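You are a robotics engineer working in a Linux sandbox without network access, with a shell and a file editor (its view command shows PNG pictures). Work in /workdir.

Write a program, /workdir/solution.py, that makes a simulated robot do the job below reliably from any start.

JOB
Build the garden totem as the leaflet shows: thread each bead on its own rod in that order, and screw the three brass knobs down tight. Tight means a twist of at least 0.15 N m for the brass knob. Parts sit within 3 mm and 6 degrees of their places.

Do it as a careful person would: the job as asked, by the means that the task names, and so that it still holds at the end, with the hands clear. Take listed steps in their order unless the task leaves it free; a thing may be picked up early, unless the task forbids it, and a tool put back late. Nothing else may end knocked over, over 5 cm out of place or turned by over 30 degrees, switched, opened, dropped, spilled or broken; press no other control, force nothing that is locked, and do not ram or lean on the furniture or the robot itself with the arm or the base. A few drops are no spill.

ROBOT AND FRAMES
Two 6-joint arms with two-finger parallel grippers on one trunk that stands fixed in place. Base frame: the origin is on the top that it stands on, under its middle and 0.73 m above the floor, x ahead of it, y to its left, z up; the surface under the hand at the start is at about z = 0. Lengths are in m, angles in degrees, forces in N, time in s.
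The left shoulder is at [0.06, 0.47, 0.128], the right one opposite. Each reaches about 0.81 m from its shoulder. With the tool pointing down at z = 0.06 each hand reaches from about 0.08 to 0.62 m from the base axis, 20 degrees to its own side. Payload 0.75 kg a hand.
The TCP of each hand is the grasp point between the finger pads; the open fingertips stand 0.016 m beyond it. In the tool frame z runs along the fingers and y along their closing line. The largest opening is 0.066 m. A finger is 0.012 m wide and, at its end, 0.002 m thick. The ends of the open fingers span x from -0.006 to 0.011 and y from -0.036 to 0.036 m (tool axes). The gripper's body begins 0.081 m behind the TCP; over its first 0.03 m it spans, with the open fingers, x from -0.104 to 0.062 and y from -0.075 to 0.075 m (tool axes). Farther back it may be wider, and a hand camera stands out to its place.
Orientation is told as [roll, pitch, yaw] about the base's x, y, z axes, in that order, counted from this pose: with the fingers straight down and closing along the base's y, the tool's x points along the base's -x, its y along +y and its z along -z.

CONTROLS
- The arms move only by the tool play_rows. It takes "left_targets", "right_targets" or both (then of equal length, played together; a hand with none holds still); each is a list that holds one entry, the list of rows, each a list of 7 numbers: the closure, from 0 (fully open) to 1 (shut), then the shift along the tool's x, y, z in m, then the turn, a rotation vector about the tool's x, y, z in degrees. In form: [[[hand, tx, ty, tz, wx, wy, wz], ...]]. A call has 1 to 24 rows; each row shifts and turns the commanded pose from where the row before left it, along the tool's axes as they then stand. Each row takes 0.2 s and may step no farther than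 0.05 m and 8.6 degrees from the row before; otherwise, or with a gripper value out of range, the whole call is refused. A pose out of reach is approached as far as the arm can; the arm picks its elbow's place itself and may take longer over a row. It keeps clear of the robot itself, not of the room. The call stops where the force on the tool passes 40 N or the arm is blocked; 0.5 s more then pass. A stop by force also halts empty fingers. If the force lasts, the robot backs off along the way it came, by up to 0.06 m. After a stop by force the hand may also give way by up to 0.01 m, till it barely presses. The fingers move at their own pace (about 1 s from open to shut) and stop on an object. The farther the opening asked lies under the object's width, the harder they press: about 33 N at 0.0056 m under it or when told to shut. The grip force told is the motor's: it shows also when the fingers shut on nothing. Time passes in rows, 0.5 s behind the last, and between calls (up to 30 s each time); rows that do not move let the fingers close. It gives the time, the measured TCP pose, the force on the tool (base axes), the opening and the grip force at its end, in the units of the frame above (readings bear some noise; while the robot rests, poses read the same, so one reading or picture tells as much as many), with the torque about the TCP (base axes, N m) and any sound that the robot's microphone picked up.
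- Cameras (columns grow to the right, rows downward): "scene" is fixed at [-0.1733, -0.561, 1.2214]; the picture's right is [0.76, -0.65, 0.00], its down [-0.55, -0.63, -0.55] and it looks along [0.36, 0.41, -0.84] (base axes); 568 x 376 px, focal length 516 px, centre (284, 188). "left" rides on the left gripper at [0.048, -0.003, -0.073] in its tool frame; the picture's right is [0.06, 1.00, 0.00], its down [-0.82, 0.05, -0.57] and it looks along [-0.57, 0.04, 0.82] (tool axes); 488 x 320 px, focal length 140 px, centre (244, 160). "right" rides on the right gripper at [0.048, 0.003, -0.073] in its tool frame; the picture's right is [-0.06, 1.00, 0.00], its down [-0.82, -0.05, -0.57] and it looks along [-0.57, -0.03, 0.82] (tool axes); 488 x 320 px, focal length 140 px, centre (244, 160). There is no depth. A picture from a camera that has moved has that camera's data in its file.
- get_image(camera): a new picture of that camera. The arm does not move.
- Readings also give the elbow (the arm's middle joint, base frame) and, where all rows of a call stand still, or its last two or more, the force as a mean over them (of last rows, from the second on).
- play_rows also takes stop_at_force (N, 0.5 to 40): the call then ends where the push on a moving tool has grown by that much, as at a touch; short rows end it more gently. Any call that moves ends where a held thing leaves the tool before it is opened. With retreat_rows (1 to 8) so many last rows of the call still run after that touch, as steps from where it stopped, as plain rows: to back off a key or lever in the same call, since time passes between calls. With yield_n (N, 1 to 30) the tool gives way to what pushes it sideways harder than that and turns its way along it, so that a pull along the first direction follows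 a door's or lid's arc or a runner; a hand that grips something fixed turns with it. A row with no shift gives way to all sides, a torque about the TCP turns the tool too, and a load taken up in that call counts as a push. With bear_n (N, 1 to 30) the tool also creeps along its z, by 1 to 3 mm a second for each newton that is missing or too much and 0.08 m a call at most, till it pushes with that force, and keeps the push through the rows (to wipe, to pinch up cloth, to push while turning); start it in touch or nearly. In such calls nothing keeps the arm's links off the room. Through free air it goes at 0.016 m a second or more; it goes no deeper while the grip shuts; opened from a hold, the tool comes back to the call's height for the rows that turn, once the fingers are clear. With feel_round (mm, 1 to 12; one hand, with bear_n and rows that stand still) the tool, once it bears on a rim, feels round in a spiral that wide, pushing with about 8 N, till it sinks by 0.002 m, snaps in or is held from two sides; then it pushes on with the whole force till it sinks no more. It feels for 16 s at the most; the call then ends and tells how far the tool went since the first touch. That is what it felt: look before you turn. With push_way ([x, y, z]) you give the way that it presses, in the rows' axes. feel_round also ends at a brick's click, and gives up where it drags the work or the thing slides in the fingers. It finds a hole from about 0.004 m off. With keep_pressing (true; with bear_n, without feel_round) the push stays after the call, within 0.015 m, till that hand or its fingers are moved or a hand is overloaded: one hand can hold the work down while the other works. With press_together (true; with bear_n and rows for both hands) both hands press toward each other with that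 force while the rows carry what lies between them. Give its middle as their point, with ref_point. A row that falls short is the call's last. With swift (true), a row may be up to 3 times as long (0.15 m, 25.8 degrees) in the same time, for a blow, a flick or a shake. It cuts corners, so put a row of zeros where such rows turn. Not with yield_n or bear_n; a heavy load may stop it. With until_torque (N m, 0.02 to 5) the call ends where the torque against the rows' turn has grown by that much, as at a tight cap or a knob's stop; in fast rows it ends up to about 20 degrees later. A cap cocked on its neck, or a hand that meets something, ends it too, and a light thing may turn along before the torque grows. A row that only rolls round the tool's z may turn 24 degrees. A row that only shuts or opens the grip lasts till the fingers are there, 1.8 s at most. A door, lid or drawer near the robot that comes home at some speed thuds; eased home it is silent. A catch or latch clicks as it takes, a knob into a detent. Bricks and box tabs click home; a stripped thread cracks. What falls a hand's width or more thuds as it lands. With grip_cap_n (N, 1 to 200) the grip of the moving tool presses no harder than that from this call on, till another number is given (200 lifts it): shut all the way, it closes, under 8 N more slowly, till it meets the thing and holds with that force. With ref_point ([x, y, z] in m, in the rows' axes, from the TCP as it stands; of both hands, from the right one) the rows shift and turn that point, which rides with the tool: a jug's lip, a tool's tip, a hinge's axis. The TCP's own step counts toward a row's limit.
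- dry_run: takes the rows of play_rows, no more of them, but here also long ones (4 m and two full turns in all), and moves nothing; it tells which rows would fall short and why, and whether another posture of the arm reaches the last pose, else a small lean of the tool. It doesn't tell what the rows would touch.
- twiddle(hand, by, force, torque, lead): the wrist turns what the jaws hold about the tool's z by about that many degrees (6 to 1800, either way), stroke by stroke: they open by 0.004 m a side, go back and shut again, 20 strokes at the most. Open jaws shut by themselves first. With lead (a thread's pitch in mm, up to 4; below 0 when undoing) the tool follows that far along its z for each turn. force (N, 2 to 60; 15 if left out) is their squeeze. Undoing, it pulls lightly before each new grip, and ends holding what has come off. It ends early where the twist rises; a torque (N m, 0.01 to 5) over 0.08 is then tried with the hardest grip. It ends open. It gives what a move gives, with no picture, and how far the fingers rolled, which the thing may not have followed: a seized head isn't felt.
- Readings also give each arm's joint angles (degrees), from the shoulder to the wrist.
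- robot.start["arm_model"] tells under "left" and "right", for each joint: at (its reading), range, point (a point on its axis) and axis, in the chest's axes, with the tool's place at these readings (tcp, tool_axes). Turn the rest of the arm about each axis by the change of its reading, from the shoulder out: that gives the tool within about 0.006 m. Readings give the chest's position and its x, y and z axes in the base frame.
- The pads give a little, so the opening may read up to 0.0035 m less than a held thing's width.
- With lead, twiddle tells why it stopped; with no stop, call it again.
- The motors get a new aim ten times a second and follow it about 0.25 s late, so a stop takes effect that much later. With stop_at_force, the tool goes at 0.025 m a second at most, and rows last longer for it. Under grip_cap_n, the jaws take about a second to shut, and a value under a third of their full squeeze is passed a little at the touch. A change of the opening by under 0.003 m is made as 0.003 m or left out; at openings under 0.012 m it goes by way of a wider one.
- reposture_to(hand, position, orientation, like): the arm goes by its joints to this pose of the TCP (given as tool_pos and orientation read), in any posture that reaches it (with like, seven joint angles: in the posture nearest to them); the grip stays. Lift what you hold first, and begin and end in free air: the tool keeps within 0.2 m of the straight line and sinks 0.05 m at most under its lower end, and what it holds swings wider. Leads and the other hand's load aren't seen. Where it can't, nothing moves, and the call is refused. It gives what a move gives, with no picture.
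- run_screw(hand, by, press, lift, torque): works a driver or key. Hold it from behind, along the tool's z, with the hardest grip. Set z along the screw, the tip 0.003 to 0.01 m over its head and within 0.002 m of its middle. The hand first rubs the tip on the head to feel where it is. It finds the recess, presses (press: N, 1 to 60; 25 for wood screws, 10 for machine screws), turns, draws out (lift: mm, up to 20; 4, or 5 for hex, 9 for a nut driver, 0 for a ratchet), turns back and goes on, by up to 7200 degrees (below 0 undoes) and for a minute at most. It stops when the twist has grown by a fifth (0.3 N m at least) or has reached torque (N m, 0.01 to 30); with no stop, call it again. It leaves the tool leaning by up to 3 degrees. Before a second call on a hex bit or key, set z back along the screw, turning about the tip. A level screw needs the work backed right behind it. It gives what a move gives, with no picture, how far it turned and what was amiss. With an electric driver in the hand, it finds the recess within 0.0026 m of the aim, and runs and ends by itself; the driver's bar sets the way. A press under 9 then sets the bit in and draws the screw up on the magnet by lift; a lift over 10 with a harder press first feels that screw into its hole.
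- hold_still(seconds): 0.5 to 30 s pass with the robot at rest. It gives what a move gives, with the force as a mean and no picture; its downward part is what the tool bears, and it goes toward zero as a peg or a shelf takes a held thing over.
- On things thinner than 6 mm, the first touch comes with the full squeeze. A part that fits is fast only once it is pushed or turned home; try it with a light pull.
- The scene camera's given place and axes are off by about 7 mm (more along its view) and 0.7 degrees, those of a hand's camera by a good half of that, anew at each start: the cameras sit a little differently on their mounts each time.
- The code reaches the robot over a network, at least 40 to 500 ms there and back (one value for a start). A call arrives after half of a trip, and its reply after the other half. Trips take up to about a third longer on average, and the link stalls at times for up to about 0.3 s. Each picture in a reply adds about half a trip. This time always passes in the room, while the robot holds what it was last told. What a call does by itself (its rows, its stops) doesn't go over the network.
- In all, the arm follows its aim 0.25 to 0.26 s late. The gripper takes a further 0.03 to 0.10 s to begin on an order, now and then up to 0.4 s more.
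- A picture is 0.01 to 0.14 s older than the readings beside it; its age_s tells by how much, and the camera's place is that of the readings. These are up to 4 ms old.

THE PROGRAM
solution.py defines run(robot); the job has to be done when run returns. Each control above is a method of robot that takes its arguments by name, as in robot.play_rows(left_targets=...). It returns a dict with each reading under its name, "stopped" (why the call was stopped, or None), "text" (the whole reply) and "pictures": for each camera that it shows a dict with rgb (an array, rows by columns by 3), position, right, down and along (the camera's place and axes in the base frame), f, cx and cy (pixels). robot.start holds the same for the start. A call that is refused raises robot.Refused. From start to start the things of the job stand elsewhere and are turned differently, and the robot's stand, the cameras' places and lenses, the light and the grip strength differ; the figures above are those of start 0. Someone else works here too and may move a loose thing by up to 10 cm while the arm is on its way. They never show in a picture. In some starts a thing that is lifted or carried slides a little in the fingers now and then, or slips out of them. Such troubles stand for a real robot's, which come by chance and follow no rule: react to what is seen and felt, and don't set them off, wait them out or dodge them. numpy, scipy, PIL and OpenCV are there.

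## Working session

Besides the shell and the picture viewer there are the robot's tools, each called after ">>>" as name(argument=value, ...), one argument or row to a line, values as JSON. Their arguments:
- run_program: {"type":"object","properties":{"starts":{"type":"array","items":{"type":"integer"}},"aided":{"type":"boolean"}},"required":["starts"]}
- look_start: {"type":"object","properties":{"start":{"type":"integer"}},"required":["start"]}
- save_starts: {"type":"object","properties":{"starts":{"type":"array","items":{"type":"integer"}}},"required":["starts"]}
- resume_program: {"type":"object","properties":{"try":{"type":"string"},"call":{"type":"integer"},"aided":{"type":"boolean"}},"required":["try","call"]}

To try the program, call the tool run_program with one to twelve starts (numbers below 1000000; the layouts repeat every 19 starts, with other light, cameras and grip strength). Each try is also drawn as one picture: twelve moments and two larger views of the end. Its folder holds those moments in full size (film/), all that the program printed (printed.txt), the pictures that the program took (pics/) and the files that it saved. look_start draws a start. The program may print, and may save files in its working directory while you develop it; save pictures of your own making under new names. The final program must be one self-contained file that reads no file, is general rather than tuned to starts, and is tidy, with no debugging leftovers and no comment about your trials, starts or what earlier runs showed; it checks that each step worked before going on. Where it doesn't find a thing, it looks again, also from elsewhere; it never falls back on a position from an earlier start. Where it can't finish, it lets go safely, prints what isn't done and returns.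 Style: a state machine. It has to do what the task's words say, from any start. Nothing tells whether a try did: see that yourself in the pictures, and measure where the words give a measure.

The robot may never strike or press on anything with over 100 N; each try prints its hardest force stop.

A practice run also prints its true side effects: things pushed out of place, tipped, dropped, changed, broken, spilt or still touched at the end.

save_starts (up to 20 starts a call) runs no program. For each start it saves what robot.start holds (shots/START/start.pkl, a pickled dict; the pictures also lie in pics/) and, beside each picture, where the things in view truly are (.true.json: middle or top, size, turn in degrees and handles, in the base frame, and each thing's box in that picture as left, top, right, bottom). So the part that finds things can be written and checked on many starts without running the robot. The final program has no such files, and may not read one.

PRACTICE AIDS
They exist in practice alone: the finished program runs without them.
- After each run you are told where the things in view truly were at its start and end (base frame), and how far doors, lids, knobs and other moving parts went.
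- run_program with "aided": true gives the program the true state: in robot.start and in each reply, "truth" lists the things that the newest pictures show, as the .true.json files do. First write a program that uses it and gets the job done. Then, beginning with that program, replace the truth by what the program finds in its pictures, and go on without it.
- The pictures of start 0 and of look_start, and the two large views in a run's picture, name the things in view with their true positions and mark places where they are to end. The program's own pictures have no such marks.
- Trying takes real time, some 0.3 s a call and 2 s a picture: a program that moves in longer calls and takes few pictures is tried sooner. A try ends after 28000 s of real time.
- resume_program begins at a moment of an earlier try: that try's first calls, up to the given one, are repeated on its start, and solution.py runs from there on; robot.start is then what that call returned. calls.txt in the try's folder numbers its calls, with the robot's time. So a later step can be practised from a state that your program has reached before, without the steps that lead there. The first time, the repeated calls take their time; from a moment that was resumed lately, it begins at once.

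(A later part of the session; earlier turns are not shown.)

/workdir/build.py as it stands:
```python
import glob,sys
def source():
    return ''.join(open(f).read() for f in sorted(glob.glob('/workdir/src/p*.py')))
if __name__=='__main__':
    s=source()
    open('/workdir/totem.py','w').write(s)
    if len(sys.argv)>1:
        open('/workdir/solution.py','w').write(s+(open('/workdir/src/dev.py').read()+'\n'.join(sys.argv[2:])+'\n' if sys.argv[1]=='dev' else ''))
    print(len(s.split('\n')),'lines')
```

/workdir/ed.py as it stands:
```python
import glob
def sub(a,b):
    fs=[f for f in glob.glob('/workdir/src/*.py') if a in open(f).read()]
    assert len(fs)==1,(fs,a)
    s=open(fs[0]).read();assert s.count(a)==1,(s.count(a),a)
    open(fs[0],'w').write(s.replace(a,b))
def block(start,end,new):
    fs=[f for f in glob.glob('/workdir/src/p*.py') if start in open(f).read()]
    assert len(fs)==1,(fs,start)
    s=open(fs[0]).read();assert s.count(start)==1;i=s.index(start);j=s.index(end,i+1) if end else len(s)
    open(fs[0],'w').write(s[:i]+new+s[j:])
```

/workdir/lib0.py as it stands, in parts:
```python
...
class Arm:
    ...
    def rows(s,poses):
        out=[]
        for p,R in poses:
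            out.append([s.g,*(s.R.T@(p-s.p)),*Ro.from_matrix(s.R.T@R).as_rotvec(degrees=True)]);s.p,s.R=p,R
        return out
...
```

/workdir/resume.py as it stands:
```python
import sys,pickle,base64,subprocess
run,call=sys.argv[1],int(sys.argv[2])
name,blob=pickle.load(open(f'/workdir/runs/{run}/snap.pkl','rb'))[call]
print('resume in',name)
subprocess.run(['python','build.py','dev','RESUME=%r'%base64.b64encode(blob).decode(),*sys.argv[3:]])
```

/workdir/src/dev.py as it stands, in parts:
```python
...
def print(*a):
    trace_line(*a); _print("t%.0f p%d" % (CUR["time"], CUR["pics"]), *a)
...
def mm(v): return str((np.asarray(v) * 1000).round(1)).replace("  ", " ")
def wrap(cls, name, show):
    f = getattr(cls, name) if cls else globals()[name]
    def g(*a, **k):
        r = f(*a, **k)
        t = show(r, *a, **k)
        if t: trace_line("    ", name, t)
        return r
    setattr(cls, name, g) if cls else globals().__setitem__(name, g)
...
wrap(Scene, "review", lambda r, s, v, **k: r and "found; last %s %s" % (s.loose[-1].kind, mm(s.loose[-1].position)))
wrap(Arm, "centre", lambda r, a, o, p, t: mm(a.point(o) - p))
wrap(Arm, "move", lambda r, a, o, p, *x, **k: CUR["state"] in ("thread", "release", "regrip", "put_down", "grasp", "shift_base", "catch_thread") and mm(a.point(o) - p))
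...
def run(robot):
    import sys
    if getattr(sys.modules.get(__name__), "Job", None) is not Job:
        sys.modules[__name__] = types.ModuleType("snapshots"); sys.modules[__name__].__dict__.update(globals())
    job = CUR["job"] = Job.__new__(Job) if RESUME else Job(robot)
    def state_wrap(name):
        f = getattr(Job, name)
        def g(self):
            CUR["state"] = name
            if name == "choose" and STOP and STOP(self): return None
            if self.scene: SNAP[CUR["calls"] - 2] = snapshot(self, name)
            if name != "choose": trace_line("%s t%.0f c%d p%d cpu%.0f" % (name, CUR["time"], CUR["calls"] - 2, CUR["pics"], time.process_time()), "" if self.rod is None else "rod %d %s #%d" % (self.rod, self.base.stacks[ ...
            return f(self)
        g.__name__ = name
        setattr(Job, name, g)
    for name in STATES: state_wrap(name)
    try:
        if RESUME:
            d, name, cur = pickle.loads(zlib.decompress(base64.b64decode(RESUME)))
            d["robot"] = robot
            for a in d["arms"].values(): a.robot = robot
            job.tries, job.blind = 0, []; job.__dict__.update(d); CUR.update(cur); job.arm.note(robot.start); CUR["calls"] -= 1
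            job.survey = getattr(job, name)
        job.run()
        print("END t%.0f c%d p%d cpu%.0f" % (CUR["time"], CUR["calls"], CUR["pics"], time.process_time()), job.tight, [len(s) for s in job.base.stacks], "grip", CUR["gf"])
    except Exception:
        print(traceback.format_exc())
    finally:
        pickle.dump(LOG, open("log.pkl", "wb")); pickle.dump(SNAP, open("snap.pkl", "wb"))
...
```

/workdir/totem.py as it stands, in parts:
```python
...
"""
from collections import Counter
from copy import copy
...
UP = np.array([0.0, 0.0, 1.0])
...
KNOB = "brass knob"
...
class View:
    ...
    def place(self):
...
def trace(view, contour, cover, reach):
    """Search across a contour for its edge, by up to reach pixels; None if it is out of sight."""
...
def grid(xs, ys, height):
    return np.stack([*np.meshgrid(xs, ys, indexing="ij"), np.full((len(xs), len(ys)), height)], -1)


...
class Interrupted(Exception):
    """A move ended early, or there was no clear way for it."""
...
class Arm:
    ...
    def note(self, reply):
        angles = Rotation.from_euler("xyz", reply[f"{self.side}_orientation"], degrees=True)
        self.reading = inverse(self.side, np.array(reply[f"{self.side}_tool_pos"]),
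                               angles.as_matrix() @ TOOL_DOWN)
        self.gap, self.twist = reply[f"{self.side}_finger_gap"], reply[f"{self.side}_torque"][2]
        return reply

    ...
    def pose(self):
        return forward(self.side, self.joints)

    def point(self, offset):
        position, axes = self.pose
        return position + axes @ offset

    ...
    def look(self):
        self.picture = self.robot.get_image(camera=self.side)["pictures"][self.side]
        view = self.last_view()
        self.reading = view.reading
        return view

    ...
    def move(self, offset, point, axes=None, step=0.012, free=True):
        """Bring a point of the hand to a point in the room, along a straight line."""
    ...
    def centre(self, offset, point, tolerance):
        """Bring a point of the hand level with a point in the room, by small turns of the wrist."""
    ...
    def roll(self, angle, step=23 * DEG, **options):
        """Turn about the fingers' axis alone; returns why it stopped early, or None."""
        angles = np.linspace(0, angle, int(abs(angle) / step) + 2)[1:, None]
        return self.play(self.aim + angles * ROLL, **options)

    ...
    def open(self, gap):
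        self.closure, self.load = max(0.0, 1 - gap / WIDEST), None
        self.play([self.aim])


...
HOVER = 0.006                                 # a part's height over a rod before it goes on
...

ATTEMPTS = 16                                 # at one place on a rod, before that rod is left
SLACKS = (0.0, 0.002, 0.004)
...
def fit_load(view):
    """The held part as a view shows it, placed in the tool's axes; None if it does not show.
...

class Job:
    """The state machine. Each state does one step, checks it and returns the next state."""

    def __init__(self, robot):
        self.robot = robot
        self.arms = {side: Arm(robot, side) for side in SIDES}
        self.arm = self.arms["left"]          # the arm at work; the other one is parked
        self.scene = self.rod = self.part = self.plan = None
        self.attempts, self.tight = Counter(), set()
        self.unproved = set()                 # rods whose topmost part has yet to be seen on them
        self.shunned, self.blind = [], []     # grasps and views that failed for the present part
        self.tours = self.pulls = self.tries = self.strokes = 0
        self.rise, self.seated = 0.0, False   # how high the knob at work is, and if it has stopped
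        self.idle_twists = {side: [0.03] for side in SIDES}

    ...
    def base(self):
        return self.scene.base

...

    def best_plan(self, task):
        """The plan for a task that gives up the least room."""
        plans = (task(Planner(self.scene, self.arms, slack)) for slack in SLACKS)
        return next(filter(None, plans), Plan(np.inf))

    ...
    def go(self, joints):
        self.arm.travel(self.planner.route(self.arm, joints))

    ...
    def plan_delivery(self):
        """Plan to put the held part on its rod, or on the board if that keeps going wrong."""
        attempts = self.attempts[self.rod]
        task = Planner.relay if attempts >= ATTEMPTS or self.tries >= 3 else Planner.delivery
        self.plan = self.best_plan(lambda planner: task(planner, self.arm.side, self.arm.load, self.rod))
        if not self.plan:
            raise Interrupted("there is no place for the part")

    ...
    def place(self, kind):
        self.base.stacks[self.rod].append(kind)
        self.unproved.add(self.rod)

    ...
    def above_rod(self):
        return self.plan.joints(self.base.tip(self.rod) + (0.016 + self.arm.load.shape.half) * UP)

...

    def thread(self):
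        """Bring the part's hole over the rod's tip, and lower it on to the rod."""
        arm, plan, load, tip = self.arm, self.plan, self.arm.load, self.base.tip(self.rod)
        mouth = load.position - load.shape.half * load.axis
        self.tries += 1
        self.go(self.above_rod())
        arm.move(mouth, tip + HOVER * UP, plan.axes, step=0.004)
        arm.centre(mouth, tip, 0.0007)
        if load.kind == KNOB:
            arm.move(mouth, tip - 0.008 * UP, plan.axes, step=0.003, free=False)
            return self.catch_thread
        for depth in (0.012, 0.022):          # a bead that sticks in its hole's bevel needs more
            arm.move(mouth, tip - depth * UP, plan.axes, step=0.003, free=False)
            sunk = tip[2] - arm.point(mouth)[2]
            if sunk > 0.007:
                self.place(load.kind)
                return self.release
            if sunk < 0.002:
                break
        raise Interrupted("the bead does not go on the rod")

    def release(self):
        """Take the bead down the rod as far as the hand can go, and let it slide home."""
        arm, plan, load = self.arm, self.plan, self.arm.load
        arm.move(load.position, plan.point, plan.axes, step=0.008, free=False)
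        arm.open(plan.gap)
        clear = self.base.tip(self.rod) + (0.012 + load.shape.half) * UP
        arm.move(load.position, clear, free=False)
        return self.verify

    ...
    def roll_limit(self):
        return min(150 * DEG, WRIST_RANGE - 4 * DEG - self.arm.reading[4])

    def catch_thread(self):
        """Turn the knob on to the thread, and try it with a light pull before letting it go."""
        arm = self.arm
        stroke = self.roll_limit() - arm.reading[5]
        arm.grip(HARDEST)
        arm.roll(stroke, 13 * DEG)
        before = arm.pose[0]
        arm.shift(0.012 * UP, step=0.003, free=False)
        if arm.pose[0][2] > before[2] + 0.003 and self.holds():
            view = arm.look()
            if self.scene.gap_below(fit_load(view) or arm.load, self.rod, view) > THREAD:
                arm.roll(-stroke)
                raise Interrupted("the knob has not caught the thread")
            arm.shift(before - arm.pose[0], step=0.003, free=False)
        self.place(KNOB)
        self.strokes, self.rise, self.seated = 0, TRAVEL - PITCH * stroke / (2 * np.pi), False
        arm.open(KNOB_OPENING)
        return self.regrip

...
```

```bash
cd /workdir && cat src/p2_vision.py
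```

```text
# ---------------------------------------------------------------------------------------------
# Pictures, and fitting known solids to the edges in them
# ---------------------------------------------------------------------------------------------

def ramp(value, low, high):
    return np.clip((value - low) / (high - low), 0, 1)


# How well a colour suits a material, from its log redness, yellowness and lightness against wood.
MATERIALS = {
    "green": lambda r, y, light: ramp(-r, 0.12, 0.3) * ramp(0.6 * y - r, 0.1, 0.3),
    "blue": lambda r, y, light: ramp(-y, 0.28, 0.5),
    "brown": lambda r, y, light: ramp(r - 0.5 * y, 0.05, 0.15) * ramp(r, 0, 0.1),
    "yellow": lambda r, y, light: ramp(y, 0.15, 0.4),
    "brass": lambda r, y, light: ramp(y, 0.12, 0.35),
    "white": lambda r, y, light: (ramp(-r - y, 0.08, 0.2) * ramp(light, -0.7, -0.3)
                                  * ramp(-np.hypot(r, y), -0.42, -0.3)),
    "wood": lambda r, y, light: ramp(r + y, -0.17, -0.07) * ramp(-np.hypot(r, y), -0.22, -0.12),
    "slate": lambda r, y, light: (ramp(-r - y, 0.1, 0.25) * ramp(-light, -0.1, 0.15)
                                  * ramp(-np.hypot(r, y), -0.5, -0.38)),
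    "dark": lambda r, y, light: ramp(-light, 0.2, 1.1),
    "shade": lambda r, y, light: -2 * light,
}

# Two edges of a finger that meet its tip, as the hand camera sees them; y counts from the pad.
FINGER_EDGES = np.array([[0.0150, 0.0139, -0.015], [0.0084, 0.0007, 0.016],
                         [-0.0016, 0.0006, 0.016], [-0.0141, 0.0035, -0.025]])
FINGER_ROOT = np.array([[0.019, 0.025, -0.036], [0.019, 0.09, -0.04], [0.02, 0.09, -0.07],
                        [-0.028, 0.005, -0.07]])


class Unknown:
    """Six numbers that a fit may change; each is held to zero by its spread."""

    def __init__(self, spread):
        self.loosen(spread)

    def loosen(self, spread):
        self.spread, self.value = np.array(spread, float), np.zeros(6)

    def shift(self, step):
        self.value = self.value + step


class Calibration:
    """How one arm's joints and its camera differ from what the readings say."""

    def __init__(self, side, picture, position, axes):
        self.side = side
        self.camera_position = (picture["position"] - position) @ axes
        self.camera_axes = axes.T @ picture_axes(picture)
        self.joints = Unknown(np.array([0.9, 0.6, 0.7, 2.3, 1.5, 2.3]) * DEG)
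        self.mount = Unknown([0.004] * 3 + [0.4 * DEG] * 3)
        self.wood = np.log([150.0, 129.0, 104.0])


def picture_axes(picture):
    return np.stack([picture["right"], picture["down"], picture["along"]], 1)


class View:
    """A hand camera's picture, placed by the arm's calibration."""

    def __init__(self, calibration, picture, gap, load=None):
        self.calibration, self.gap, self.load = calibration, gap, load
        self.rgb = picture["rgb"].astype(np.float32)
        self.size = np.array(self.rgb.shape[1::-1])
        self.focal, self.centre = picture["f"], np.array([picture["cx"], picture["cy"]]) - 0.5
        axes = picture_axes(picture) @ calibration.camera_axes.T
        position = picture["position"] - axes @ calibration.camera_position
        self.reading = inverse(calibration.side, position, axes)
        self.play = Unknown([0.03 * DEG] * 6)
        self.place()

    def place(self):
        calibration, mount = self.calibration, self.calibration.mount.value
        self.joints = self.reading + calibration.joints.value + self.play.value
        self.tool_position, self.tool_axes = forward(calibration.side, self.joints)
        self.position = self.tool_position + self.tool_axes @ (calibration.camera_position
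                                                               + mount[:3])
        self.axes = self.tool_axes @ rotation(mount[3:]) @ calibration.camera_axes
        self.bare = self.cover()

    def project(self, points):
        local = (points - self.position) @ self.axes
        depth = local[..., 2]
        return self.centre + self.focal * local[..., :2] / np.maximum(depth, 1e-3)[..., None], depth

    def rays(self, pixels):
        flat = (pixels - self.centre) / self.focal
        return flat @ self.axes[:, :2].T + self.axes[:, 2]

    def on_level(self, pixels, height):
        rays = self.rays(pixels)
        return self.position + rays * (height - self.position[2]) / np.minimum(rays[..., 2:], -0.05)

    def sample(self, pixels):
        return cv2.remap(self.rgb, pixels.astype(np.float32), None, cv2.INTER_LINEAR,
                         borderMode=cv2.BORDER_REPLICATE)

    def tint(self, colours):
        red, green, blue = np.moveaxis(np.log(colours + 4) - self.calibration.wood, -1, 0)
        return red - green, green - blue, (red + green + blue) / 3

    def from_tool(self, points):
        return self.tool_position + points @ self.tool_axes.T

    def finger(self, points, sign):
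        return self.from_tool((points + [0, self.gap / 2, 0]) * [1, sign, 1])

    def cover(self, bodies=(), fingers=True):
        """For each pixel, the height of the highest solid in it: what is lower is hidden there."""
        solids = [(contour.level, contour.points) for body in bodies
                  for contour in body.contours(self) if contour.solid]
        if fingers:
            solids += [(np.inf, self.finger(np.r_[FINGER_EDGES, FINGER_ROOT], sign))
                       for sign in (1, -1)]
        if fingers and self.load:
            solids.append((np.inf, self.from_tool(self.load.world(self.load.shape.points))))
        cover = np.full(self.rgb.shape[:2], -1, np.float32)
        for level, points in sorted(solids, key=lambda solid: solid[0]):
            pixels, depth = self.project(points)
            if np.sum(depth > 0.01) >= 3:
                hull = cv2.convexHull(pixels[depth > 0.01].round().astype(np.int32))
                cv2.fillConvexPoly(cover, hull, float(level))
                cv2.polylines(cover, [hull], True, float(level), 7 if level == np.inf else 3)
        cover[:2] = cover[-16:] = cover[:, :2] = cover[:, -2:] = np.inf
        return cover

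    def behind(self, bodies):
        """A copy of this view in which these bodies hide what is lower than they are."""
        view = copy(self)
        view.bare = self.cover(bodies)
        return view

    def sees(self, points, cover, level):
        pixels, depth = self.project(points)
        cells = np.clip(pixels.round(), 0, self.size - 1).astype(int)
        return (depth > 0.02) & (cover[cells[..., 1], cells[..., 0]] <= level + 0.004)


@dataclass
class Contour:
    """An edge to look for: the outline of some points, with the materials on its two sides."""
    points: np.ndarray
    level: float
    inside: str = None
    outside: str = None
    trust: float = 0.0        # what an edge counts for that has other colours beside it
    solid: bool = False
    closed: bool = True


class Body(Unknown):
    """A rigid thing; a fit shifts and turns it along the axes of its frame."""
    held, frame = False, np.eye(3)

    def __init__(self, position, axes=np.eye(3), spread=np.zeros(6)):
        super().__init__(spread)
        self.position, self.axes = np.array(position, float), axes

    def shift(self, step):
        super().shift(step)
        self.position = self.position + self.frame @ step[:3]
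        self.axes = rotation(self.frame @ step[3:]) @ self.axes

    def world(self, points):
        return self.position + points @ self.axes.T

    def local(self, points):
        return (points - self.position) @ self.axes


class Part(Body):
    """A bead or a knob."""

    def __init__(self, kind, position, axis=UP, spread=np.zeros(6)):
        super().__init__(position, swing(UP, axis), spread)
        self.kind, self.colour, self.shape = kind, kind.split()[0], shape_of(kind)

    @property
    def axis(self):
        return self.axes[:, 2]

    @property
    def tilt(self):
        return np.arccos(np.clip(abs(self.axis[2]) if self.shape.symmetric else self.axis[2], -1, 1))

    def contours(self, view):
        level, shape = 1.0 if self.held else self.position[2], self.shape
        trust = 0.35 if self.colour == "white" or "barrel" in self.kind or self.held else 0.0
        found = [Contour(self.world(shape.points), level, self.colour, None, trust, solid=True)]
        eye = self.local(view.position)
        end = [1, np.sign(eye[2]) if shape.symmetric else 1]
        radius, height = shape.face * end
        facing = np.sign(height) * unit(eye - height * UP)[2]
        if shape.symmetric and facing > (0.15 if self.held else 0.35):
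            found.append(Contour(self.world(circle(radius, height)), level, None, self.colour, trust))
        elif facing > 0.1 and np.hypot(*eye[:2]) > 2 * radius:
            near_half = circle(radius, height)[9:24] @ turn(2, np.arctan2(-eye[1], -eye[0])).T
            found.append(Contour(self.world(near_half), level, trust=0.5, closed=False))
        if facing > (0.5 if shape.symmetric else 0.2):
            found.append(Contour(self.world(circle(*shape.hole * end)), level,
                                 "dark" if shape.symmetric else "shade"))
        return found


def box_points(size):
    """Points along the edges of a box's top and bottom, with the origin in the middle of its top."""
    run = np.linspace(-0.5, 0.5, 12)
    ring = [(u, v) for w in run for u, v in ((w, 0.5), (w, -0.5), (0.5, w), (-0.5, w))]
    return np.array([(u, v, drop) for u, v in ring for drop in (0, -1)]) * size


class Slab(Body):
    """A flat box of the size SIZE, placed by the middle of its top."""
    SIZE = None

    def inside(self, points):
        """How far inside its edge these points lie, seen from above."""
        x, y, _ = np.moveaxis(abs(self.local(points)), -1, 0)
        return np.minimum(self.SIZE[0] / 2 - x, self.SIZE[1] / 2 - y)

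    def distance(self, points):
        return np.maximum(-self.inside(points), points[..., 2] - self.position[2])

    def ground(self, points):
        return np.where(self.inside(points) > 0, self.position[2], 0.0)


class Board(Slab):
    SIZE, POINTS = BOARD_SIZE, box_points(BOARD_SIZE)

    def contours(self, view):
        return [Contour(self.world(self.POINTS), 0.0, "wood")]


class Leaflet(Body):
    """The sheet on its stand: x runs up it from the middle of its foot, z points off its face."""
    PANEL = box_points([0.072, 0.174, 0]) + [0.042, -0.106, 0]
    SHEET = box_points(SHEET_SIZE) + [SHEET_SIZE[0] / 2, 0, 0]

    def contours(self, view):
        return [Contour(self.world(self.PANEL), 0.0, "dark"),
                Contour(self.world(self.SHEET), 0.0, trust=0.3)]


class Base(Slab):
    """The totem's base with its rods; stacks holds the kinds that each rod bears."""
    SIZE, POINTS = BASE_SIZE, box_points(BASE_SIZE)

    def __init__(self, position, axes, stacks):
        super().__init__(position, axes, [0.05, 0.05, 0.001, 0.4 * DEG, 0.4 * DEG, 0.1])
        self.stacks = [list(stack) for stack in stacks]

    def on_rod(self, rod, height):
        return self.world(np.array([0, ROD_PLACES[rod], height]))

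    def tip(self, rod):
        return self.on_rod(rod, stack_height(LEAFLET[rod]) + THREAD)

    def top(self, rod):
        return self.on_rod(rod, stack_height(self.stacks[rod]))

    def threaded(self, rod):
        """The parts on a rod, each where it sits when it is home."""
        stack = self.stacks[rod]
        return [Part(kind, self.on_rod(rod, stack_height(stack[:k]) + shape_of(kind).half))
                for k, kind in enumerate(stack)]

    @property
    def parts(self):
        return [part for rod in RODS for part in self.threaded(rod)]

    def levelled(self):
        """A copy that stands level on the board."""
        return Base(np.r_[self.position[:2], BOARD_SIZE[2] + BASE_SIZE[2]],
                    self.level.T @ self.axes, self.stacks)

    @property
    def level(self):
        """The small rotation that takes the vertical to the rods' direction."""
        return swing(UP, self.axes[:, 2])

    def far_feet(self, rod):
        return self.world(np.array([[0.035, -0.1, 0], [-0.035, -0.1, 0]]) * np.sign(ROD_PLACES[rod]))

    def dragged(self, rod, pull):
        """The base as it stands after an end rod was carried along; it follows like a trailer."""
        moved = self.levelled()
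        for step in [pull / 5] * 5:
            hitch = moved.on_rod(rod, 0)
            lever = hitch - moved.far_feet(rod).mean(0)
            moved.axes = turn(2, np.cross(lever, step)[2] / (lever @ lever)) @ moved.axes
            moved.position = moved.position + hitch + step - moved.on_rod(rod, 0)
        return moved

    def contours(self, view):
        top = Contour(self.world(self.POINTS[::2]), self.position[2], "slate", "wood", solid=True)
        rods = [Rod(self, rod) for rod in RODS if KNOB not in self.stacks[rod]]
        return [top] + [contour for body in rods + self.parts for contour in body.contours(view)]


class Rod(Body):
    """The bare end of a rod, placed by its tip."""

    def __init__(self, base, rod, spread=np.zeros(6)):
        super().__init__(base.tip(rod), base.axes, spread)
        self.length = np.linalg.norm(base.tip(rod) - base.top(rod))

    def contours(self, view):
        ends = np.r_[circle(ROD_RADIUS, 0, 12), circle(ROD_RADIUS, -self.length, 12)]
        return [Contour(self.world(ends), self.position[2], trust=0.5, solid=True)]


class Fingers(Body):
    """The open fingers: they ride with the camera, so they show how it is mounted."""
    held = True

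    def contours(self, view):
        return [Contour(view.finger(FINGER_EDGES, sign)[::-sign], 0.0, "dark", closed=False)
                for sign in (1, -1)]


@dataclass
class Edges:
    """What was found along a contour, point by point."""
    points: np.ndarray
    normals: np.ndarray     # in the picture, outwards
    offsets: np.ndarray     # how many pixels farther out the edge lies
    clarity: np.ndarray     # from 0 to 1
    lengths: np.ndarray     # how much of the contour each point stands for


def trace(view, contour, cover, reach):
    """Search across a contour for its edge, by up to reach pixels; None if it is out of sight."""
    pixels, depth = view.project(contour.points)
    order = np.flatnonzero(depth > 0.02)
    if len(order) < 3:
        return None
    if contour.closed:
        hull = cv2.convexHull(pixels[order].astype(np.float32), returnPoints=False)[:, 0]
        order = order[np.r_[hull, hull[0]]]
    steps = np.diff(pixels[order], axis=0)
    arc = np.r_[0, np.cumsum(np.hypot(*steps.T) + 1e-9)]
    spacing = np.clip(arc[-1] / 40, 1.2, 5)
    marks = np.arange(0.5, arc[-1], spacing)
    edge = np.searchsorted(arc, marks) - 1
    share = ((marks - arc[edge]) / np.diff(arc)[edge])[:, None]
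    points = contour.points[order[edge]] * (1 - share) + contour.points[order[edge + 1]] * share
    seen = view.sees(points, cover, contour.level)
    if seen.sum() < 5:
        return None
    points, normals = points[seen], unit(steps[edge[seen], ::-1] * [1, -1])
    pixels, depth = view.project(points)

    offsets = np.arange(-2 * reach - 4, 2 * reach + 5) / 2
    colours = view.sample(pixels[:, None] + offsets[:, None] * normals[:, None])
    inner, outer = colours[:, 2:-6] + colours[:, 3:-5], colours[:, 5:-3] + colours[:, 6:-2]
    contrast = np.linalg.norm(outer - inner, axis=2) / ((outer + inner).mean(2) + 120)
    gate, tint = np.full(contrast.shape, contour.trust), view.tint(colours)
    for material, sign in ((contour.inside, 1), (contour.outside, -1)):
        if material:
            suits = MATERIALS[material](*tint)
            suits = (suits[:, :-2] + suits[:, 1:-1] + suits[:, 2:]) / 3
            gate = np.clip(sign * (suits[:, :-6] - suits[:, 6:]), gate, 1)
    offsets, rows = offsets[4:-4], np.arange(len(points))
    merit = np.sqrt(contrast) * gate * np.exp(-0.5 * (offsets / reach) ** 2)
    best = np.clip(merit.argmax(1), 1, len(offsets) - 2)
    for _ in range(2):
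        best = np.clip(best - 1 + np.argmax([contrast[rows, best + k] for k in (-1, 0, 1)], 0),
                       1, len(offsets) - 2)
    before, peak, after = (contrast[rows, best + k] for k in (-1, 0, 1))
    bend = np.minimum(before - 2 * peak + after, -1e-6)
    found = offsets[best] + np.clip((before - after) / (4 * bend), -0.5, 0.5)
    clarity = gate[rows, best] * ramp(peak, 0.01, 0.08)
    return Edges(points, normals, found, clarity, spacing * depth / view.focal)


def trace_body(view, body, cover, reach):
    traces = [trace(view, contour, cover, reach) for contour in body.contours(view)]
    columns = zip(*(vars(edges).values() for edges in traces if edges))
    return Edges(*map(np.concatenate, columns)) if any(traces) else None


def wrenches(view, edges):
    """How many pixels each point moves along its normal per shift and turn about the origin."""
    local = (edges.points - view.position) @ view.axes
    depth = local[:, 2:]
    slope = np.c_[edges.normals, -np.sum(edges.normals * local[:, :2] / depth, 1)]
    push = (slope * view.focal / depth) @ view.axes.T
    return np.c_[push, np.cross(edges.points, push)]


def twists(centre, axes):
    """Columns for shifts along these axes and turns about them, through the centre."""
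    return np.block([[axes, np.cross(centre, axes.T).T], [np.zeros((3, 3)), axes]])


def adjust(bodies, views, reaches, others=(), calibrate=False):
    """Move the bodies, and with calibrate the cameras, till their contours lie on the edges."""
    held = any(body.held for body in bodies)
    unknowns = [body for body in bodies if body.spread.any()]
    if calibrate:
        calibrations = list(dict.fromkeys(view.calibration for view in views))
        unknowns += [u for c in calibrations for u in (c.joints, c.mount)]
        unknowns += [view.play for view in views]
    slots = {unknown: np.arange(6) + 6 * k for k, unknown in enumerate(unknowns)}
    stiffness = np.concatenate([np.maximum(u.spread, 1e-6) ** -2.0 for u in unknowns])
    covers = [{False: view.cover(others) if others else view.bare,
               True: view.cover(fingers=False) if held else None} for view in views]
    for reach in reaches:
        terms = []
        for (view, cover), body in product(zip(views, covers), bodies):
            edges = trace_body(view, body, cover[body.held], reach)
            if not edges:
                continue
            motions = {body: twists(body.position, body.frame)} if body in slots else {}
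            if calibrate:
                motions[view.calibration.mount] = -twists(view.position, view.tool_axes)
            if calibrate and not body.held:
                joints = -joint_twists(view.calibration.side, view.joints)
                motions[view.calibration.joints] = motions[view.play] = joints
            terms.append((edges, np.concatenate([slots[unknown] for unknown in motions]),
                          wrenches(view, edges) @ np.hstack(list(motions.values()))))
        pull = -stiffness * np.concatenate([unknown.value for unknown in unknowns])
        step = np.zeros(len(pull))
        for scale in (reach, reach / 2, reach / 4):
            matrix, vector = np.diag(stiffness), pull.copy()
            for edges, columns, jacobian in terms:
                miss = (edges.offsets - jacobian @ step[columns]) / max(scale, 0.5)
                weighted = jacobian.T * (2 * edges.clarity / (1 + miss ** 2))
                matrix[np.ix_(columns, columns)] += weighted @ jacobian
                vector[columns] += weighted @ edges.offsets
            step = np.linalg.solve(matrix, vector)
        for unknown, slot in slots.items():
            unknown.shift(step[slot])
        for view in views if calibrate else ():
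            view.place()


def evidence(body, views, others=()):
    """How much of a body's contours lies on clear edges, and how much is in sight, per view."""
    total = np.zeros(2)
    for view in views:
        cover = view.cover(others, fingers=not body.held) if others or body.held else view.bare
        edges = trace_body(view, body, cover, 2)
        if edges:
            on_edge = edges.clarity * np.exp(-(edges.offsets / 1.1) ** 2)
            total += edges.lengths @ on_edge, edges.lengths.sum()
    return total / max(len(views), 1)


def merit(body, views):
    """The length of contour that speaks for a body, less a toll on all that should show."""
    confirmed, in_sight = evidence(body, views)
    return confirmed - 0.2 * in_sight


def agreement(body, views, others=()):
    """The share, from 0 to 1, of a body's visible contours that lies on clear edges."""
    confirmed, in_sight = evidence(body, views, others)
    return confirmed / max(in_sight, 1e-6)
```

```bash
cd /workdir && cat > t8.py <<'E'
import re,sys,glob
for f in sorted(glob.glob('runs/03[3-7]*/trace.txt')):
    print(f)
    side=None;rows=[];cur=None
    for l in open(f):
        m=re.match(r'\s+best_plan (left|right) cost \S+ lean (\d+)',l)
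        if m: side,lean=m.group(1),m.group(2)
        if not l.startswith(' '):
            m=re.match(r'thread t\d+ c(\d+) p\d+ cpu\d+ rod (\d) (.*) #',l)
            cur=None
            if m: cur=[m.group(2),side[0],lean,m.group(3),m.group(1),[]];rows.append(cur)
        elif cur and (' move ' in l or ' centre ' in l):
            cur[5].append([float(x) for x in re.findall(r'-?\d+\.?\d*',l)])
    for r in sorted(rows,key=lambda r:(r[0],r[1])):
        if len(r[5])>2: print('  ',r[0],r[1],'%2s'%r[2],'%-14s'%r[3],'c%-4s'%r[4],'centre %5.1f %5.1f'%tuple(r[5][1][:2]),' | '.join('%5.1f %5.1f %5.1f'%tuple(x) for x in r[5][2:]))
E
python t8.py | cut -c1-120 | head -170
```

```text
runs/033_start39/trace.txt
runs/034_start39/trace.txt
runs/035_start39/trace.txt
runs/036_start40/trace.txt
   0 l  0 green disc     c58   centre   0.5   0.3   0.2   0.9   1.0
   0 l  0 blue disc      c358  centre   1.5  -1.6  -0.9   0.7  -0.7
   0 l  1 yellow barrel  c425  centre   0.0  -0.9  -0.9   0.5   8.9 |  -0.4  -0.0  -6.2
   0 l  1 brass knob     c554  centre  -0.4   0.4  -0.6   0.4   2.5
   0 r 21 white round    c194  centre   0.4  -1.3  -0.6   1.7   1.3
   0 r 14 brown tapered  c296  centre  -0.5   0.2   0.3   0.6   1.9
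   1 l  7 blue barrel    c78   centre  -0.1  -0.3  -0.4   0.4  -1.1
   1 l  8 white tapered  c381  centre   0.7  -1.7  -2.1   0.8   1.3
   1 r  0 yellow disc    c216  centre   0.4   0.5   0.7   1.6   0.9
   1 r  1 green round    c316  centre   0.2   0.1  -0.2   0.6   9.0 |   0.7   0.7   1.1
   1 r  1 brown disc     c449  centre  -0.6   0.2   0.4  -0.3   3.0
   1 r  1 blue round     c526  centre  -0.9   0.5  -0.3   1.4  -1.8
   1 r  1 brass knob     c818  centre   0.1  -0.3  -0.8   0.6   4.2
   2 l  1 brown round    c96   centre   0.8  -0.8  -0.9  -0.0  -1.5
   2 l  1 white disc     c240  centre   0.0   0.3   0.0   0.7  -1.2
   2 l  7 yellow tapered c503  centre  -0.2   0.1  -0.4  -0.1  -2.3
   2 r  1 blue tapered   c337  centre  -0.3  -0.0  -0.2   0.4  -1.0
   2 r  2 green barrel   c405  centre  -0.1  -0.3  -1.1   0.1  -0.6
   2 r  1 brass knob     c686  centre  -1.8   0.6  -1.0   1.0   2.0
runs/036_start41/trace.txt
   0 l  0 green disc     c59   centre   0.1   0.1   0.1   0.9   2.8
   0 l  6 blue disc      c377  centre  -0.0   0.3   1.1   0.8   0.2
   0 l  0 yellow barrel  c459  centre   0.6   0.9   0.3   0.2   0.2
   0 l  0 brass knob     c606  centre   0.0   0.4   2.2  -2.2   0.8
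   0 l  1 brass knob     c619  centre  -0.5   0.3  -1.1  -0.4   3.4
   0 l  1 brass knob     c658  centre  -0.0  -0.0  -0.7  -0.4   4.6
   0 l  1 brass knob     c1089 centre  -0.5  -0.0  -1.0  -0.4   1.8
   0 l  1 brass knob     c1103 centre  -1.0  -0.5  -1.3   0.1   2.8
   0 l  1 brass knob     c1118 centre   0.1  -0.5  -1.3   0.5   2.7
   0 r 21 white round    c162  centre  -0.2  -0.5   0.5   0.2   0.5
   0 r 20 brown tapered  c251  centre  -1.8  -0.8  -1.7  -1.0   0.5
   1 l  7 blue barrel    c77   centre  -0.3   0.6   0.9   1.8  13.4
   1 l  7 blue barrel    c84   centre  -0.1   0.2  -0.1  -0.2   0.8
   1 l  6 yellow disc    c187  centre   0.0   0.5  -0.5  -0.9  -0.3
   1 l  7 white tapered  c395  centre   0.4  -0.1   0.4   0.1   0.3
   1 l  0 brass knob     c914  centre  -0.0   0.5  -0.8  -0.1   1.9
   1 r  7 green round    c273  centre  -0.4  -1.6   0.1   0.0   2.8
   1 r  7 brown disc     c482  centre  -1.1  -1.3  -1.3  -0.1   9.1 |  -2.1   0.6  -2.4
   1 r  7 blue round     c552  centre   0.6  -2.0  -0.1  -0.2   5.2 |  -0.4  -0.0   2.9
   2 l 28 brown round    c104  centre   0.0  -0.2   0.1   1.4   9.8 |  10.3   3.9   8.1
   2 l 21 yellow tapered c508  centre   0.4  -0.2  -1.3  -0.3  11.0
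   2 l 21 yellow tapered c520  centre  -0.6  -0.2  -0.3  -1.0  10.9
   2 l 21 yellow tapered c531  centre  -0.0   0.6  -0.7  -1.1   0.5
   2 r 28 brown round    c142  centre  -0.0  -0.6  -2.7   0.5  -1.3
   2 r  1 white disc     c232  centre  -0.6   0.3  -0.4   0.5  -2.7
   2 r  3 blue tapered   c300  centre   0.1   0.1   5.9  -3.8   0.4
   2 r  0 blue tapered   c351  centre   0.2  -0.2   0.6   0.3  -0.8
   2 r  0 green barrel   c414  centre  -0.2  -0.1  -0.4   0.7   4.8
   2 r  1 brass knob     c730  centre   1.5   1.0  -3.2   0.0   3.1
runs/037_start46/trace.txt
   0 l  0 green disc     c58   centre  -0.5   0.1  -0.3   0.4   0.4
   0 l  8 white round    c143  centre  -0.1  -0.5   0.5   1.0  -0.2
   0 l  7 brown tapered  c320  centre  -0.2   0.2   1.7  -0.0  -0.7
   0 l  0 blue disc      c339  centre   0.6   0.1   0.9  -0.2  -2.0
   0 l 10 yellow barrel  c422  centre   0.3   0.4   1.6  -0.5   0.0
   0 l  1 brass knob     c679  centre  -0.0   1.1  -0.7  -1.0   1.3
   0 r 34 brown tapered  c228  centre   0.2  -0.2  -0.5  -0.2  13.9
   0 r 35 brown tapered  c236  centre  -0.3  -0.1  -0.7  -0.3  12.1
   0 r 35 brown tapered  c243  centre   0.2   1.5  -0.5  -0.6  12.1
   1 l  7 blue barrel    c75   centre  -0.4   0.0  -0.1   0.2   8.6 |   0.6   0.1   0.2
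   1 l  7 green round    c272  centre  -0.1  -0.4   0.4   1.4   1.1
   1 l 14 white tapered  c359  centre   0.4  -0.3   0.3   0.2   9.8 |   0.8  -0.6  -3.3
   1 l  1 brass knob     c857  centre   0.3  -0.1  -0.4  -0.0   2.1
   1 r 21 yellow disc    c164  centre   0.5  -0.2  -0.0  -0.4  -1.4
   1 r 21 brown disc     c444  centre  -0.8  -1.1  -0.2   0.3   0.5
   1 r 22 blue round     c513  centre  -0.3   0.0  -0.5   0.3   2.4
   2 l  6 brown round    c97   centre  -0.4   0.8   0.8  -0.0   9.0 |   1.0   0.2  -2.3
   2 l  6 white disc     c184  centre   0.9  -0.2   0.7   0.2  10.3
   2 l  7 white disc     c195  centre   0.0   0.0   0.5   0.0  10.7
   2 l  6 white disc     c203  centre   1.5  -1.8   1.0   0.3   0.3
   2 l  6 yellow tapered c559  centre   0.5  -0.9   0.9   0.1  10.5
   2 l  6 yellow tapered c570  centre   0.3  -0.6   0.9   0.5  10.5
   2 l  6 yellow tapered c578  centre   1.0   0.8   0.7   0.6  10.2
   2 r  1 blue tapered   c295  centre   0.6   0.2   0.8   0.8   2.0
   2 r  0 green barrel   c382  centre   0.6  -0.2   1.1   0.2  13.0
   2 r  0 green barrel   c389  centre   0.3   0.3   1.1   0.3  12.8
   2 r  0 green barrel   c398  centre  -0.4  -0.3   1.3   0.1  12.9
   2 r  1 green barrel   c471  centre   0.1  -1.1   1.5   0.6  12.5
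   2 r  1 green barrel   c482  centre  -1.1  -2.0   0.8   0.9  12.0
   2 r  1 green barrel   c493  centre   0.2  -0.3   1.0   0.8  11.8
   2 r  0 green barrel   c536  centre   0.2  -0.2  -0.4   0.3   2.0
   2 r  1 yellow tapered c609  centre  -0.3  -0.6   0.8   0.0  12.2
   2 r  1 yellow tapered c618  centre   0.6  -0.1   1.0   0.3  12.7
   2 r  3 yellow tapered c627  centre   0.3   0.1   0.2   0.3  11.8
   2 r  0 yellow tapered c651  centre   0.1   0.4  -0.1   0.8   1.1
   2 r  0 brass knob     c786  centre  -0.6  -1.0   1.0   1.3   6.2
   2 r  0 brass knob     c802  centre  -0.2  -0.9   1.4   1.6   6.5
   2 r  0 brass knob     c818  centre  -0.1   0.4   1.4   1.8   6.9
   2 r  1 brass knob     c971  centre  -0.1   0.2   0.2   1.5   6.5
   2 r  1 brass knob     c985  centre   0.2   0.5   0.6   1.6   7.1
   2 r  1 brass knob     c1000 centre  -0.3  -0.8   0.4   0.8   6.9
   2 r  1 brass knob     c1061 centre  -0.1  -0.9   0.5   1.3   6.6
   2 r  1 brass knob     c1077 centre  -0.5   0.5   0.4   0.5   6.4
   2 r  1 brass knob     c1093 centre   0.0   0.6  -0.5   0.7   6.2
   2 r  1 brass knob     c1127 centre  -0.3  -0.0   0.7   0.6   6.2
runs/037_start64/trace.txt
   0 l  1 green disc     c123  centre   1.0  -0.1  -1.0   0.6   0.4
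   0 l  1 blue disc      c318  centre   1.1   0.3  -0.2  -0.4   1.8
   0 l  1 yellow barrel  c383  centre   0.6  -0.1  -0.7   0.6  -1.3
   0 l  0 brass knob     c470  centre  -0.2  -0.5  -0.2  -0.2   1.4
   0 r 14 white round    c191  centre  -0.4   0.4  -0.5  -0.5  -0.3
   0 r 32 brown tapered  c258  centre  -0.1   0.3   0.0   0.8   2.2
   1 l  1 blue barrel    c144  centre   0.4  -0.5   0.3   1.1  -2.3
   1 l 15 white tapered  c340  centre   0.1   0.8   0.2   0.2   0.3
   1 l  1 brass knob     c832  centre   0.2   0.5  -0.1   1.1   3.0
   1 r  0 yellow disc    c209  centre   0.3   0.1  -0.7  -0.0  -0.8
   1 r  0 green round    c277  centre   0.2   0.8  -0.3  -0.1   0.5
   1 r  0 brown disc     c403  centre  -0.2   0.2  -0.9  -0.4  -0.6
   1 r  0 blue round     c443  centre  -0.1  -0.2  -0.2  -0.7   0.1
   2 l  7 brown round    c165  centre   1.1  -0.8   0.6  -0.7   9.9 |  -0.5  -1.6  -1.6
   2 l  7 white disc     c230  centre  -0.4   0.3  -0.2   0.2   1.5
   2 l  7 yellow tapered c422  centre   0.4  -0.5  -0.8   0.8  -1.8
   2 r  4 blue tapered   c298  centre  -0.3   0.3  -0.8   0.6   2.9
   2 r  0 green barrel   c362  centre   0.5  -0.1  -0.6   0.8  -0.8
   2 r  0 brass knob     c631  centre  -0.1   0.1   0.7   1.5   3.8
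```

```bash
cd /workdir && cat > x6.txt <<'E'
np.set_printoptions(precision=1)
def m1(v): return "(%.1f %.1f %.1f)" % tuple(np.asarray(v) * 1000)
def experiment(self):
    arm = self.arm
    _aim(self)
    plan, load, tip = self.plan, arm.load, self.base.tip(self.rod)
    mouth = load.position - load.shape.half * load.axis
    for off, bear, wide in (((0, 0), 8, 4), ((1, 1), 8, 5), ((-5.5, -1.5), 8, 5), ((-2, 3), 5, 6), ((0, 0), 4, 4)):
        T = tip + np.array([*off, 0]) / 1000
        self.go(self.above_rod())
        arm.move(mouth, T + HOVER * UP, plan.axes, step=0.004)
        arm.centre(mouth, T, 0.0007)
        arm.move(mouth, T - 0.004 * UP, step=0.003, free=False)
        print("off", off, "bear", bear, "wide", wide, "at", m1(arm.point(mouth) - tip))
        way = (-UP @ arm.pose[1]).round(4).tolist()
        r = arm.note(arm.robot.play_rows(**{f"{arm.side}_targets": [[[1.0, 0, 0, 0, 0, 0, 0]] * 4]}, bear_n=bear, feel_round=wide, push_way=way))
        arm.aim, arm.aim_known = arm.reading, False
        print(" ".join(l for l in r["text"].split("\n") if not l.startswith(("left_", "right_", "chest")))[:700])
        print("   now", m1(arm.point(mouth) - tip), r[arm.side + "_wrist_force"])
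        arm.move(mouth, T + 0.02 * UP, step=0.004, free=False)
        l = fit_load(arm.look())
        print("   load", l and m1(l.position), l and l.axis * 57.3)
        arm.load = load = l or load
        mouth = load.position - load.shape.half * load.axis
_aim = Job.aim
Job.aim = experiment
E
python resume.py 037_start46 379 "$(cat x6.txt)"
```

```text
2034 lines
resume in aim
```

>>> resume_program(
  try="037_start46",
  call=379,
)

```text
start 46: the program ran to its end; ended at 1051 s after 42 calls; force stops 0; side effects: bead green drum is still touched; picture: runs/040_start46/film.png
truly, at the start (base frame, m): totem base middle [0.31, 0.065, 0.101], turned -90.0 degrees; disc bead middle [0.314, 0.388, 0.021], turned -144.0 degrees; round bead middle [0.169, -0.202, 0.014], turned 170.0 degrees; tapered bead middle [0.183, -0.315, 0.012], turned 138.0 degrees; disc bead middle [0.456, 0.37, 0.021], turned -53.0 degrees; barrel bead middle [0.212, 0.198, 0.025], turned -24.0 degrees; barrel bead middle [0.218, 0.347, 0.025], turned 3.0 degrees; disc bead middle [0.41, -0.083, 0.021], turned -25.0 degrees; round bead middle [0.26, -0.105, 0.026], turned 90.0 degrees; tapered bead middle [0.226, 0.423, 0.024], turned 150.0 degrees; disc bead middle [0.327, -0.309, 0.021], turned -14.0 degrees; round bead middle [0.318, -0.126, 0.026], turned 175.0 degrees; round bead middle [0.35, 0.317, 0.026], turned 90.0 degrees; disc bead middle [0.35, 0.235, 0.021], turned 90.0 degrees; tapered bead middle [0.436, -0.261, 0.024], turned 88.0 degrees; barrel bead middle [0.364, -0.195, 0.025], turned -114.0 degrees
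truly, at the end (base frame, m): totem base middle [0.31, 0.065, 0.101], turned -90.0 degrees; disc bead middle [0.31, 0.146, 0.051], turned -171.0 degrees; round bead middle [0.309, 0.146, 0.073], turned -126.0 degrees; tapered bead middle [0.309, 0.146, 0.099], turned 77.0 degrees; disc bead middle [0.309, 0.146, 0.119], turned -92.0 degrees; barrel bead middle [0.212, 0.198, 0.025], turned -24.0 degrees; barrel bead middle [0.31, 0.066, 0.055], turned -45.0 degrees; disc bead middle [0.31, 0.065, 0.077], turned -21.0 degrees; round bead middle [0.31, 0.066, 0.099], turned 118.0 degrees; tapered bead middle [0.309, 0.066, 0.125], turned 64.0 degrees; disc bead middle [0.327, -0.309, 0.021], turned -14.0 degrees; round bead middle [0.318, -0.126, 0.026], turned 175.0 degrees; round bead middle [0.31, -0.014, 0.056], turned 13.0 degrees; disc bead middle [0.31, -0.014, 0.079], turned 50.0 degrees; tapered bead middle [0.311, -0.015, 0.099], turned 110.0 degrees; barrel bead middle [0.305, -0.007, 0.213], turned -43.0 degrees
pose is now the measured one
t948 p87    now (-1.5 -1.0 -57.5) [-1.2, -2.2, -0.1]
t957 p88    load (3.8 -0.2 5.7) [  0.2   0.  -57.3]
t965 p88 off (1, 1) bear 8 wide 5 at (1.2 0.8 0.3)
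t974 p88     ! 973.9 [] stopped in row 4 (right hand): it sank and bears again, or is held from two sides; the commanded pose is now t
t974 p88 time: 973.9 right joints allow a turn about the tool's z of: [240.0, -100.0] the right tool went since the first touch: [-0.0029, -0.0025, -0.0586] stopped in row 4 (right hand): it sank and bears again, or is held from two sides; the commanded pose is now the measured one
t974 p88    now (-1.5 -1.4 -58.2) [0.5, 0.2, 4.0]
t982 p89    load (3.7 -0.3 5.4) [  0.2   0.  -57.3]
t991 p89 off (-5.5, -1.5) bear 8 wide 5 at (-6.2 -1.1 0.5)
t996 p89     ! 995.6 [] stopped in row 4 (right hand): it sank and bears again, or is held from two sides; the commanded pose is now t
t996 p89 time: 995.6 right joints allow a turn about the tool's z of: [240.0, -100.0] the right tool went since the first touch: [0.0035, 0.0002, -0.0109] stopped in row 4 (right hand): it sank and bears again, or is held from two sides; the commanded pose is now the measured one
t996 p89    now (-2.6 -0.1 -10.4) [2.4, 3.8, 4.6]
t1000 p90    load (2.0 -0.1 3.9) [-21.3  -0.2 -53.2]
t1010 p90 off (-2, 3) bear 5 wide 6 at (-1.7 3.2 -0.4)
t1022 p90     ! 1021.8 [] stopped in row 4 (right hand): it sank and bears again, or is held from two sides; the commanded pose is now t
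t1022 p90 time: 1021.8 right joints allow a turn about the tool's z of: [240.0, -100.0] the right tool went since the first touch: [-0.0042, 0.008, -0.0089] stopped in row 4 (right hand): it sank and bears again, or is held from two sides; the commanded pose is now the measured one
t1022 p90    now (-6.0 11.8 -9.7) [2.9, 7.6, 4.9]
t1026 p91    load (-1.2 -0.1 4.7) [-39.9  -2.5 -41.1]
t1036 p91 off (0, 0) bear 4 wide 4 at (-1.2 0.4 -1.1)
t1047 p91     ! 1046.8 [] stopped in row 4 (right hand): it sank and bears again, or is held from two sides; the commanded pose is now t
t1047 p91 time: 1046.8 right joints allow a turn about the tool's z of: [240.0, -100.0] the right tool went since the first touch: [-0.0019, 0.0085, -0.009] stopped in row 4 (right hand): it sank and bears again, or is held from two sides; the commanded pose is now the measured one
t1047 p91    now (-3.7 9.7 -11.3) [1.7, 6.7, 2.9]
t1051 p92    load (-3.9 -0.2 6.9) [-48.9  -1.9 -29.9]
t1051 p92 END t1051 c423 p92 cpu2 set() [4, 4, 3] grip 16.3
```

```bash
cd /workdir && cat > ed1.py <<'E'
from ed import *
sub('''class Job:
''','''class Hunch:
    """How far beside a rod's tip, as its camera shows it, a hand had best aim; tries teach it."""
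    OFFSETS = grid(*[np.linspace(-0.006, 0.006, 49)] * 2, 0).reshape(-1, 3)

    def __init__(self):
        self.chance, self.drift = self.near(0.0, 0.0025), 0.0

    def near(self, offset, spread):
        return np.exp(-np.sum((self.OFFSETS - offset)[:, :2] ** 2, 1) / spread ** 2)

    @property
    def aim(self):
        return self.OFFSETS[self.chance.argmax()] - self.drift

    def hit(self):
        self.chance, self.drift = self.near(0.7 * self.aim, 0.0025), 0.0

    def miss(self, reached):
        self.drift = np.clip(reached - self.aim, -0.001, 0.001) * [0.7, 0.7, 0]
        self.chance = self.chance * (1 - 0.9 * self.near(reached, 0.0018))


class Job:
''')
sub('from collections import Counter','from collections import Counter, defaultdict')
sub('''        self.shunned, self.blind = [], []     # grasps''','''        self.hunches = defaultdict(Hunch)
        self.shunned, self.blind = [], []     # grasps''')
sub('''    def best_plan(self, task):''','''    @property
    def hunch(self):
        return self.hunches[self.rod, self.arm.side]

    def mouth(self):
        """Where the held part's hole opens downwards, in the tool's axes."""
        load = self.arm.load
        return load.position - load.shape.half * load.axis

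    def best_plan(self, task):''')
block('''    def thread(self):''','''    def release(self):''','''    def thread(self):
        """Bring the part's hole over the rod's tip, and lower it on to the rod."""
        arm, mouth, tip = self.arm, self.mouth(), self.base.tip(self.rod)
        point = tip + self.hunch.aim
        self.tries += 1
        self.go(self.above_rod())
        arm.move(mouth, point + HOVER * UP, self.plan.axes, step=0.004)
        arm.centre(mouth, point, 0.0007)
        if arm.load.kind == KNOB:
            arm.move(mouth, point - 0.008 * UP, step=0.003, free=False)
            return self.catch_thread
        for depth in (0.012, 0.022):          # a bead that sticks in its hole's bevel needs more
            arm.move(mouth, point - depth * UP, step=0.003, free=False)
            sunk = tip[2] - arm.point(mouth)[2]
            if sunk > 0.007:
                self.place(arm.load.kind)
                self.hunch.hit()
                return self.release
            if sunk < 0.002:
                break
        self.hunch.miss(arm.point(mouth) - tip)
        raise Interrupted("the bead does not go on the rod")

''')
sub('''        arm = self.arm
        stroke = self.roll_limit() - arm.reading[5]
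''','''        arm = self.arm
        reached = arm.point(self.mouth()) - self.base.tip(self.rod)
        stroke = self.roll_limit() - arm.reading[5]
''')
sub('''                arm.roll(-stroke)
''','''                arm.roll(-stroke)
                self.hunch.miss(reached)
''')
sub('''        self.place(KNOB)
''','''        self.place(KNOB)
        self.hunch.hit()
''')
sub('self.tries >= 3','self.tries >= 4')
sub('ATTEMPTS = 16 ','ATTEMPTS = 24 ')
sub('job.tries, job.blind = 0, [];','job.tries, job.blind, job.hunches = 0, [], defaultdict(Hunch);')
sub('''wrap(Arm, "centre"''','''wrap(Hunch, "miss", lambda r, h, x: "%s next %s" % (mm(x), mm(h.aim)))
wrap(Hunch, "hit", lambda r, h: "next %s" % mm(h.aim))
wrap(Arm, "centre"''')
E
python ed1.py && python build.py && python - <<'E'
from totem import *
np.set_printoptions(precision=1,suppress=True)
rng=np.random.default_rng(0)
for reach in (1.5,2.0):
  for err in (1,2,2.5,3,4,5):
    ns=[]
    for t in range(200):
        a=rng.uniform(0,7);e=err*np.array([np.cos(a),np.sin(a),0])/1000;h=Hunch();d=rng.normal(0,.0005,3)
        for n in range(1,60):
            r=h.aim+d+rng.normal(0,.0004,3)
            if np.hypot(*(r-e+rng.normal(0,.0003,3))[:2])<reach/1000:break
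            h.miss(r)
        ns.append(n)
    print(reach,err,np.mean(ns),np.percentile(ns,[50,90,99]))
E
```

```text
2071 lines
1.5 1 1.61 [1.  2.1 7. ]
1.5 2 3.28 [3. 6. 9.]
1.5 2.5 4.765 [ 4.  8. 12.]
1.5 3 6.655 [ 6. 10. 18.]
1.5 4 12.355 [11. 19. 30.]
1.5 5 22.41 [21. 34. 43.]
2.0 1 1.125 [1. 2. 2.]
2.0 2 1.84 [2. 3. 5.]
2.0 2.5 2.86 [3. 5. 7.]
2.0 3 4.39 [ 4.  7. 10.]
2.0 4 7.875 [ 8. 12. 17.]
2.0 5 16.82 [17. 24. 28.]
```

```bash
cd /workdir && python resume.py 037_start46 379 "STOP=lambda j: len(j.base.stacks[2])>=4 and not j.unproved"
```

```text
2071 lines
resume in aim
```

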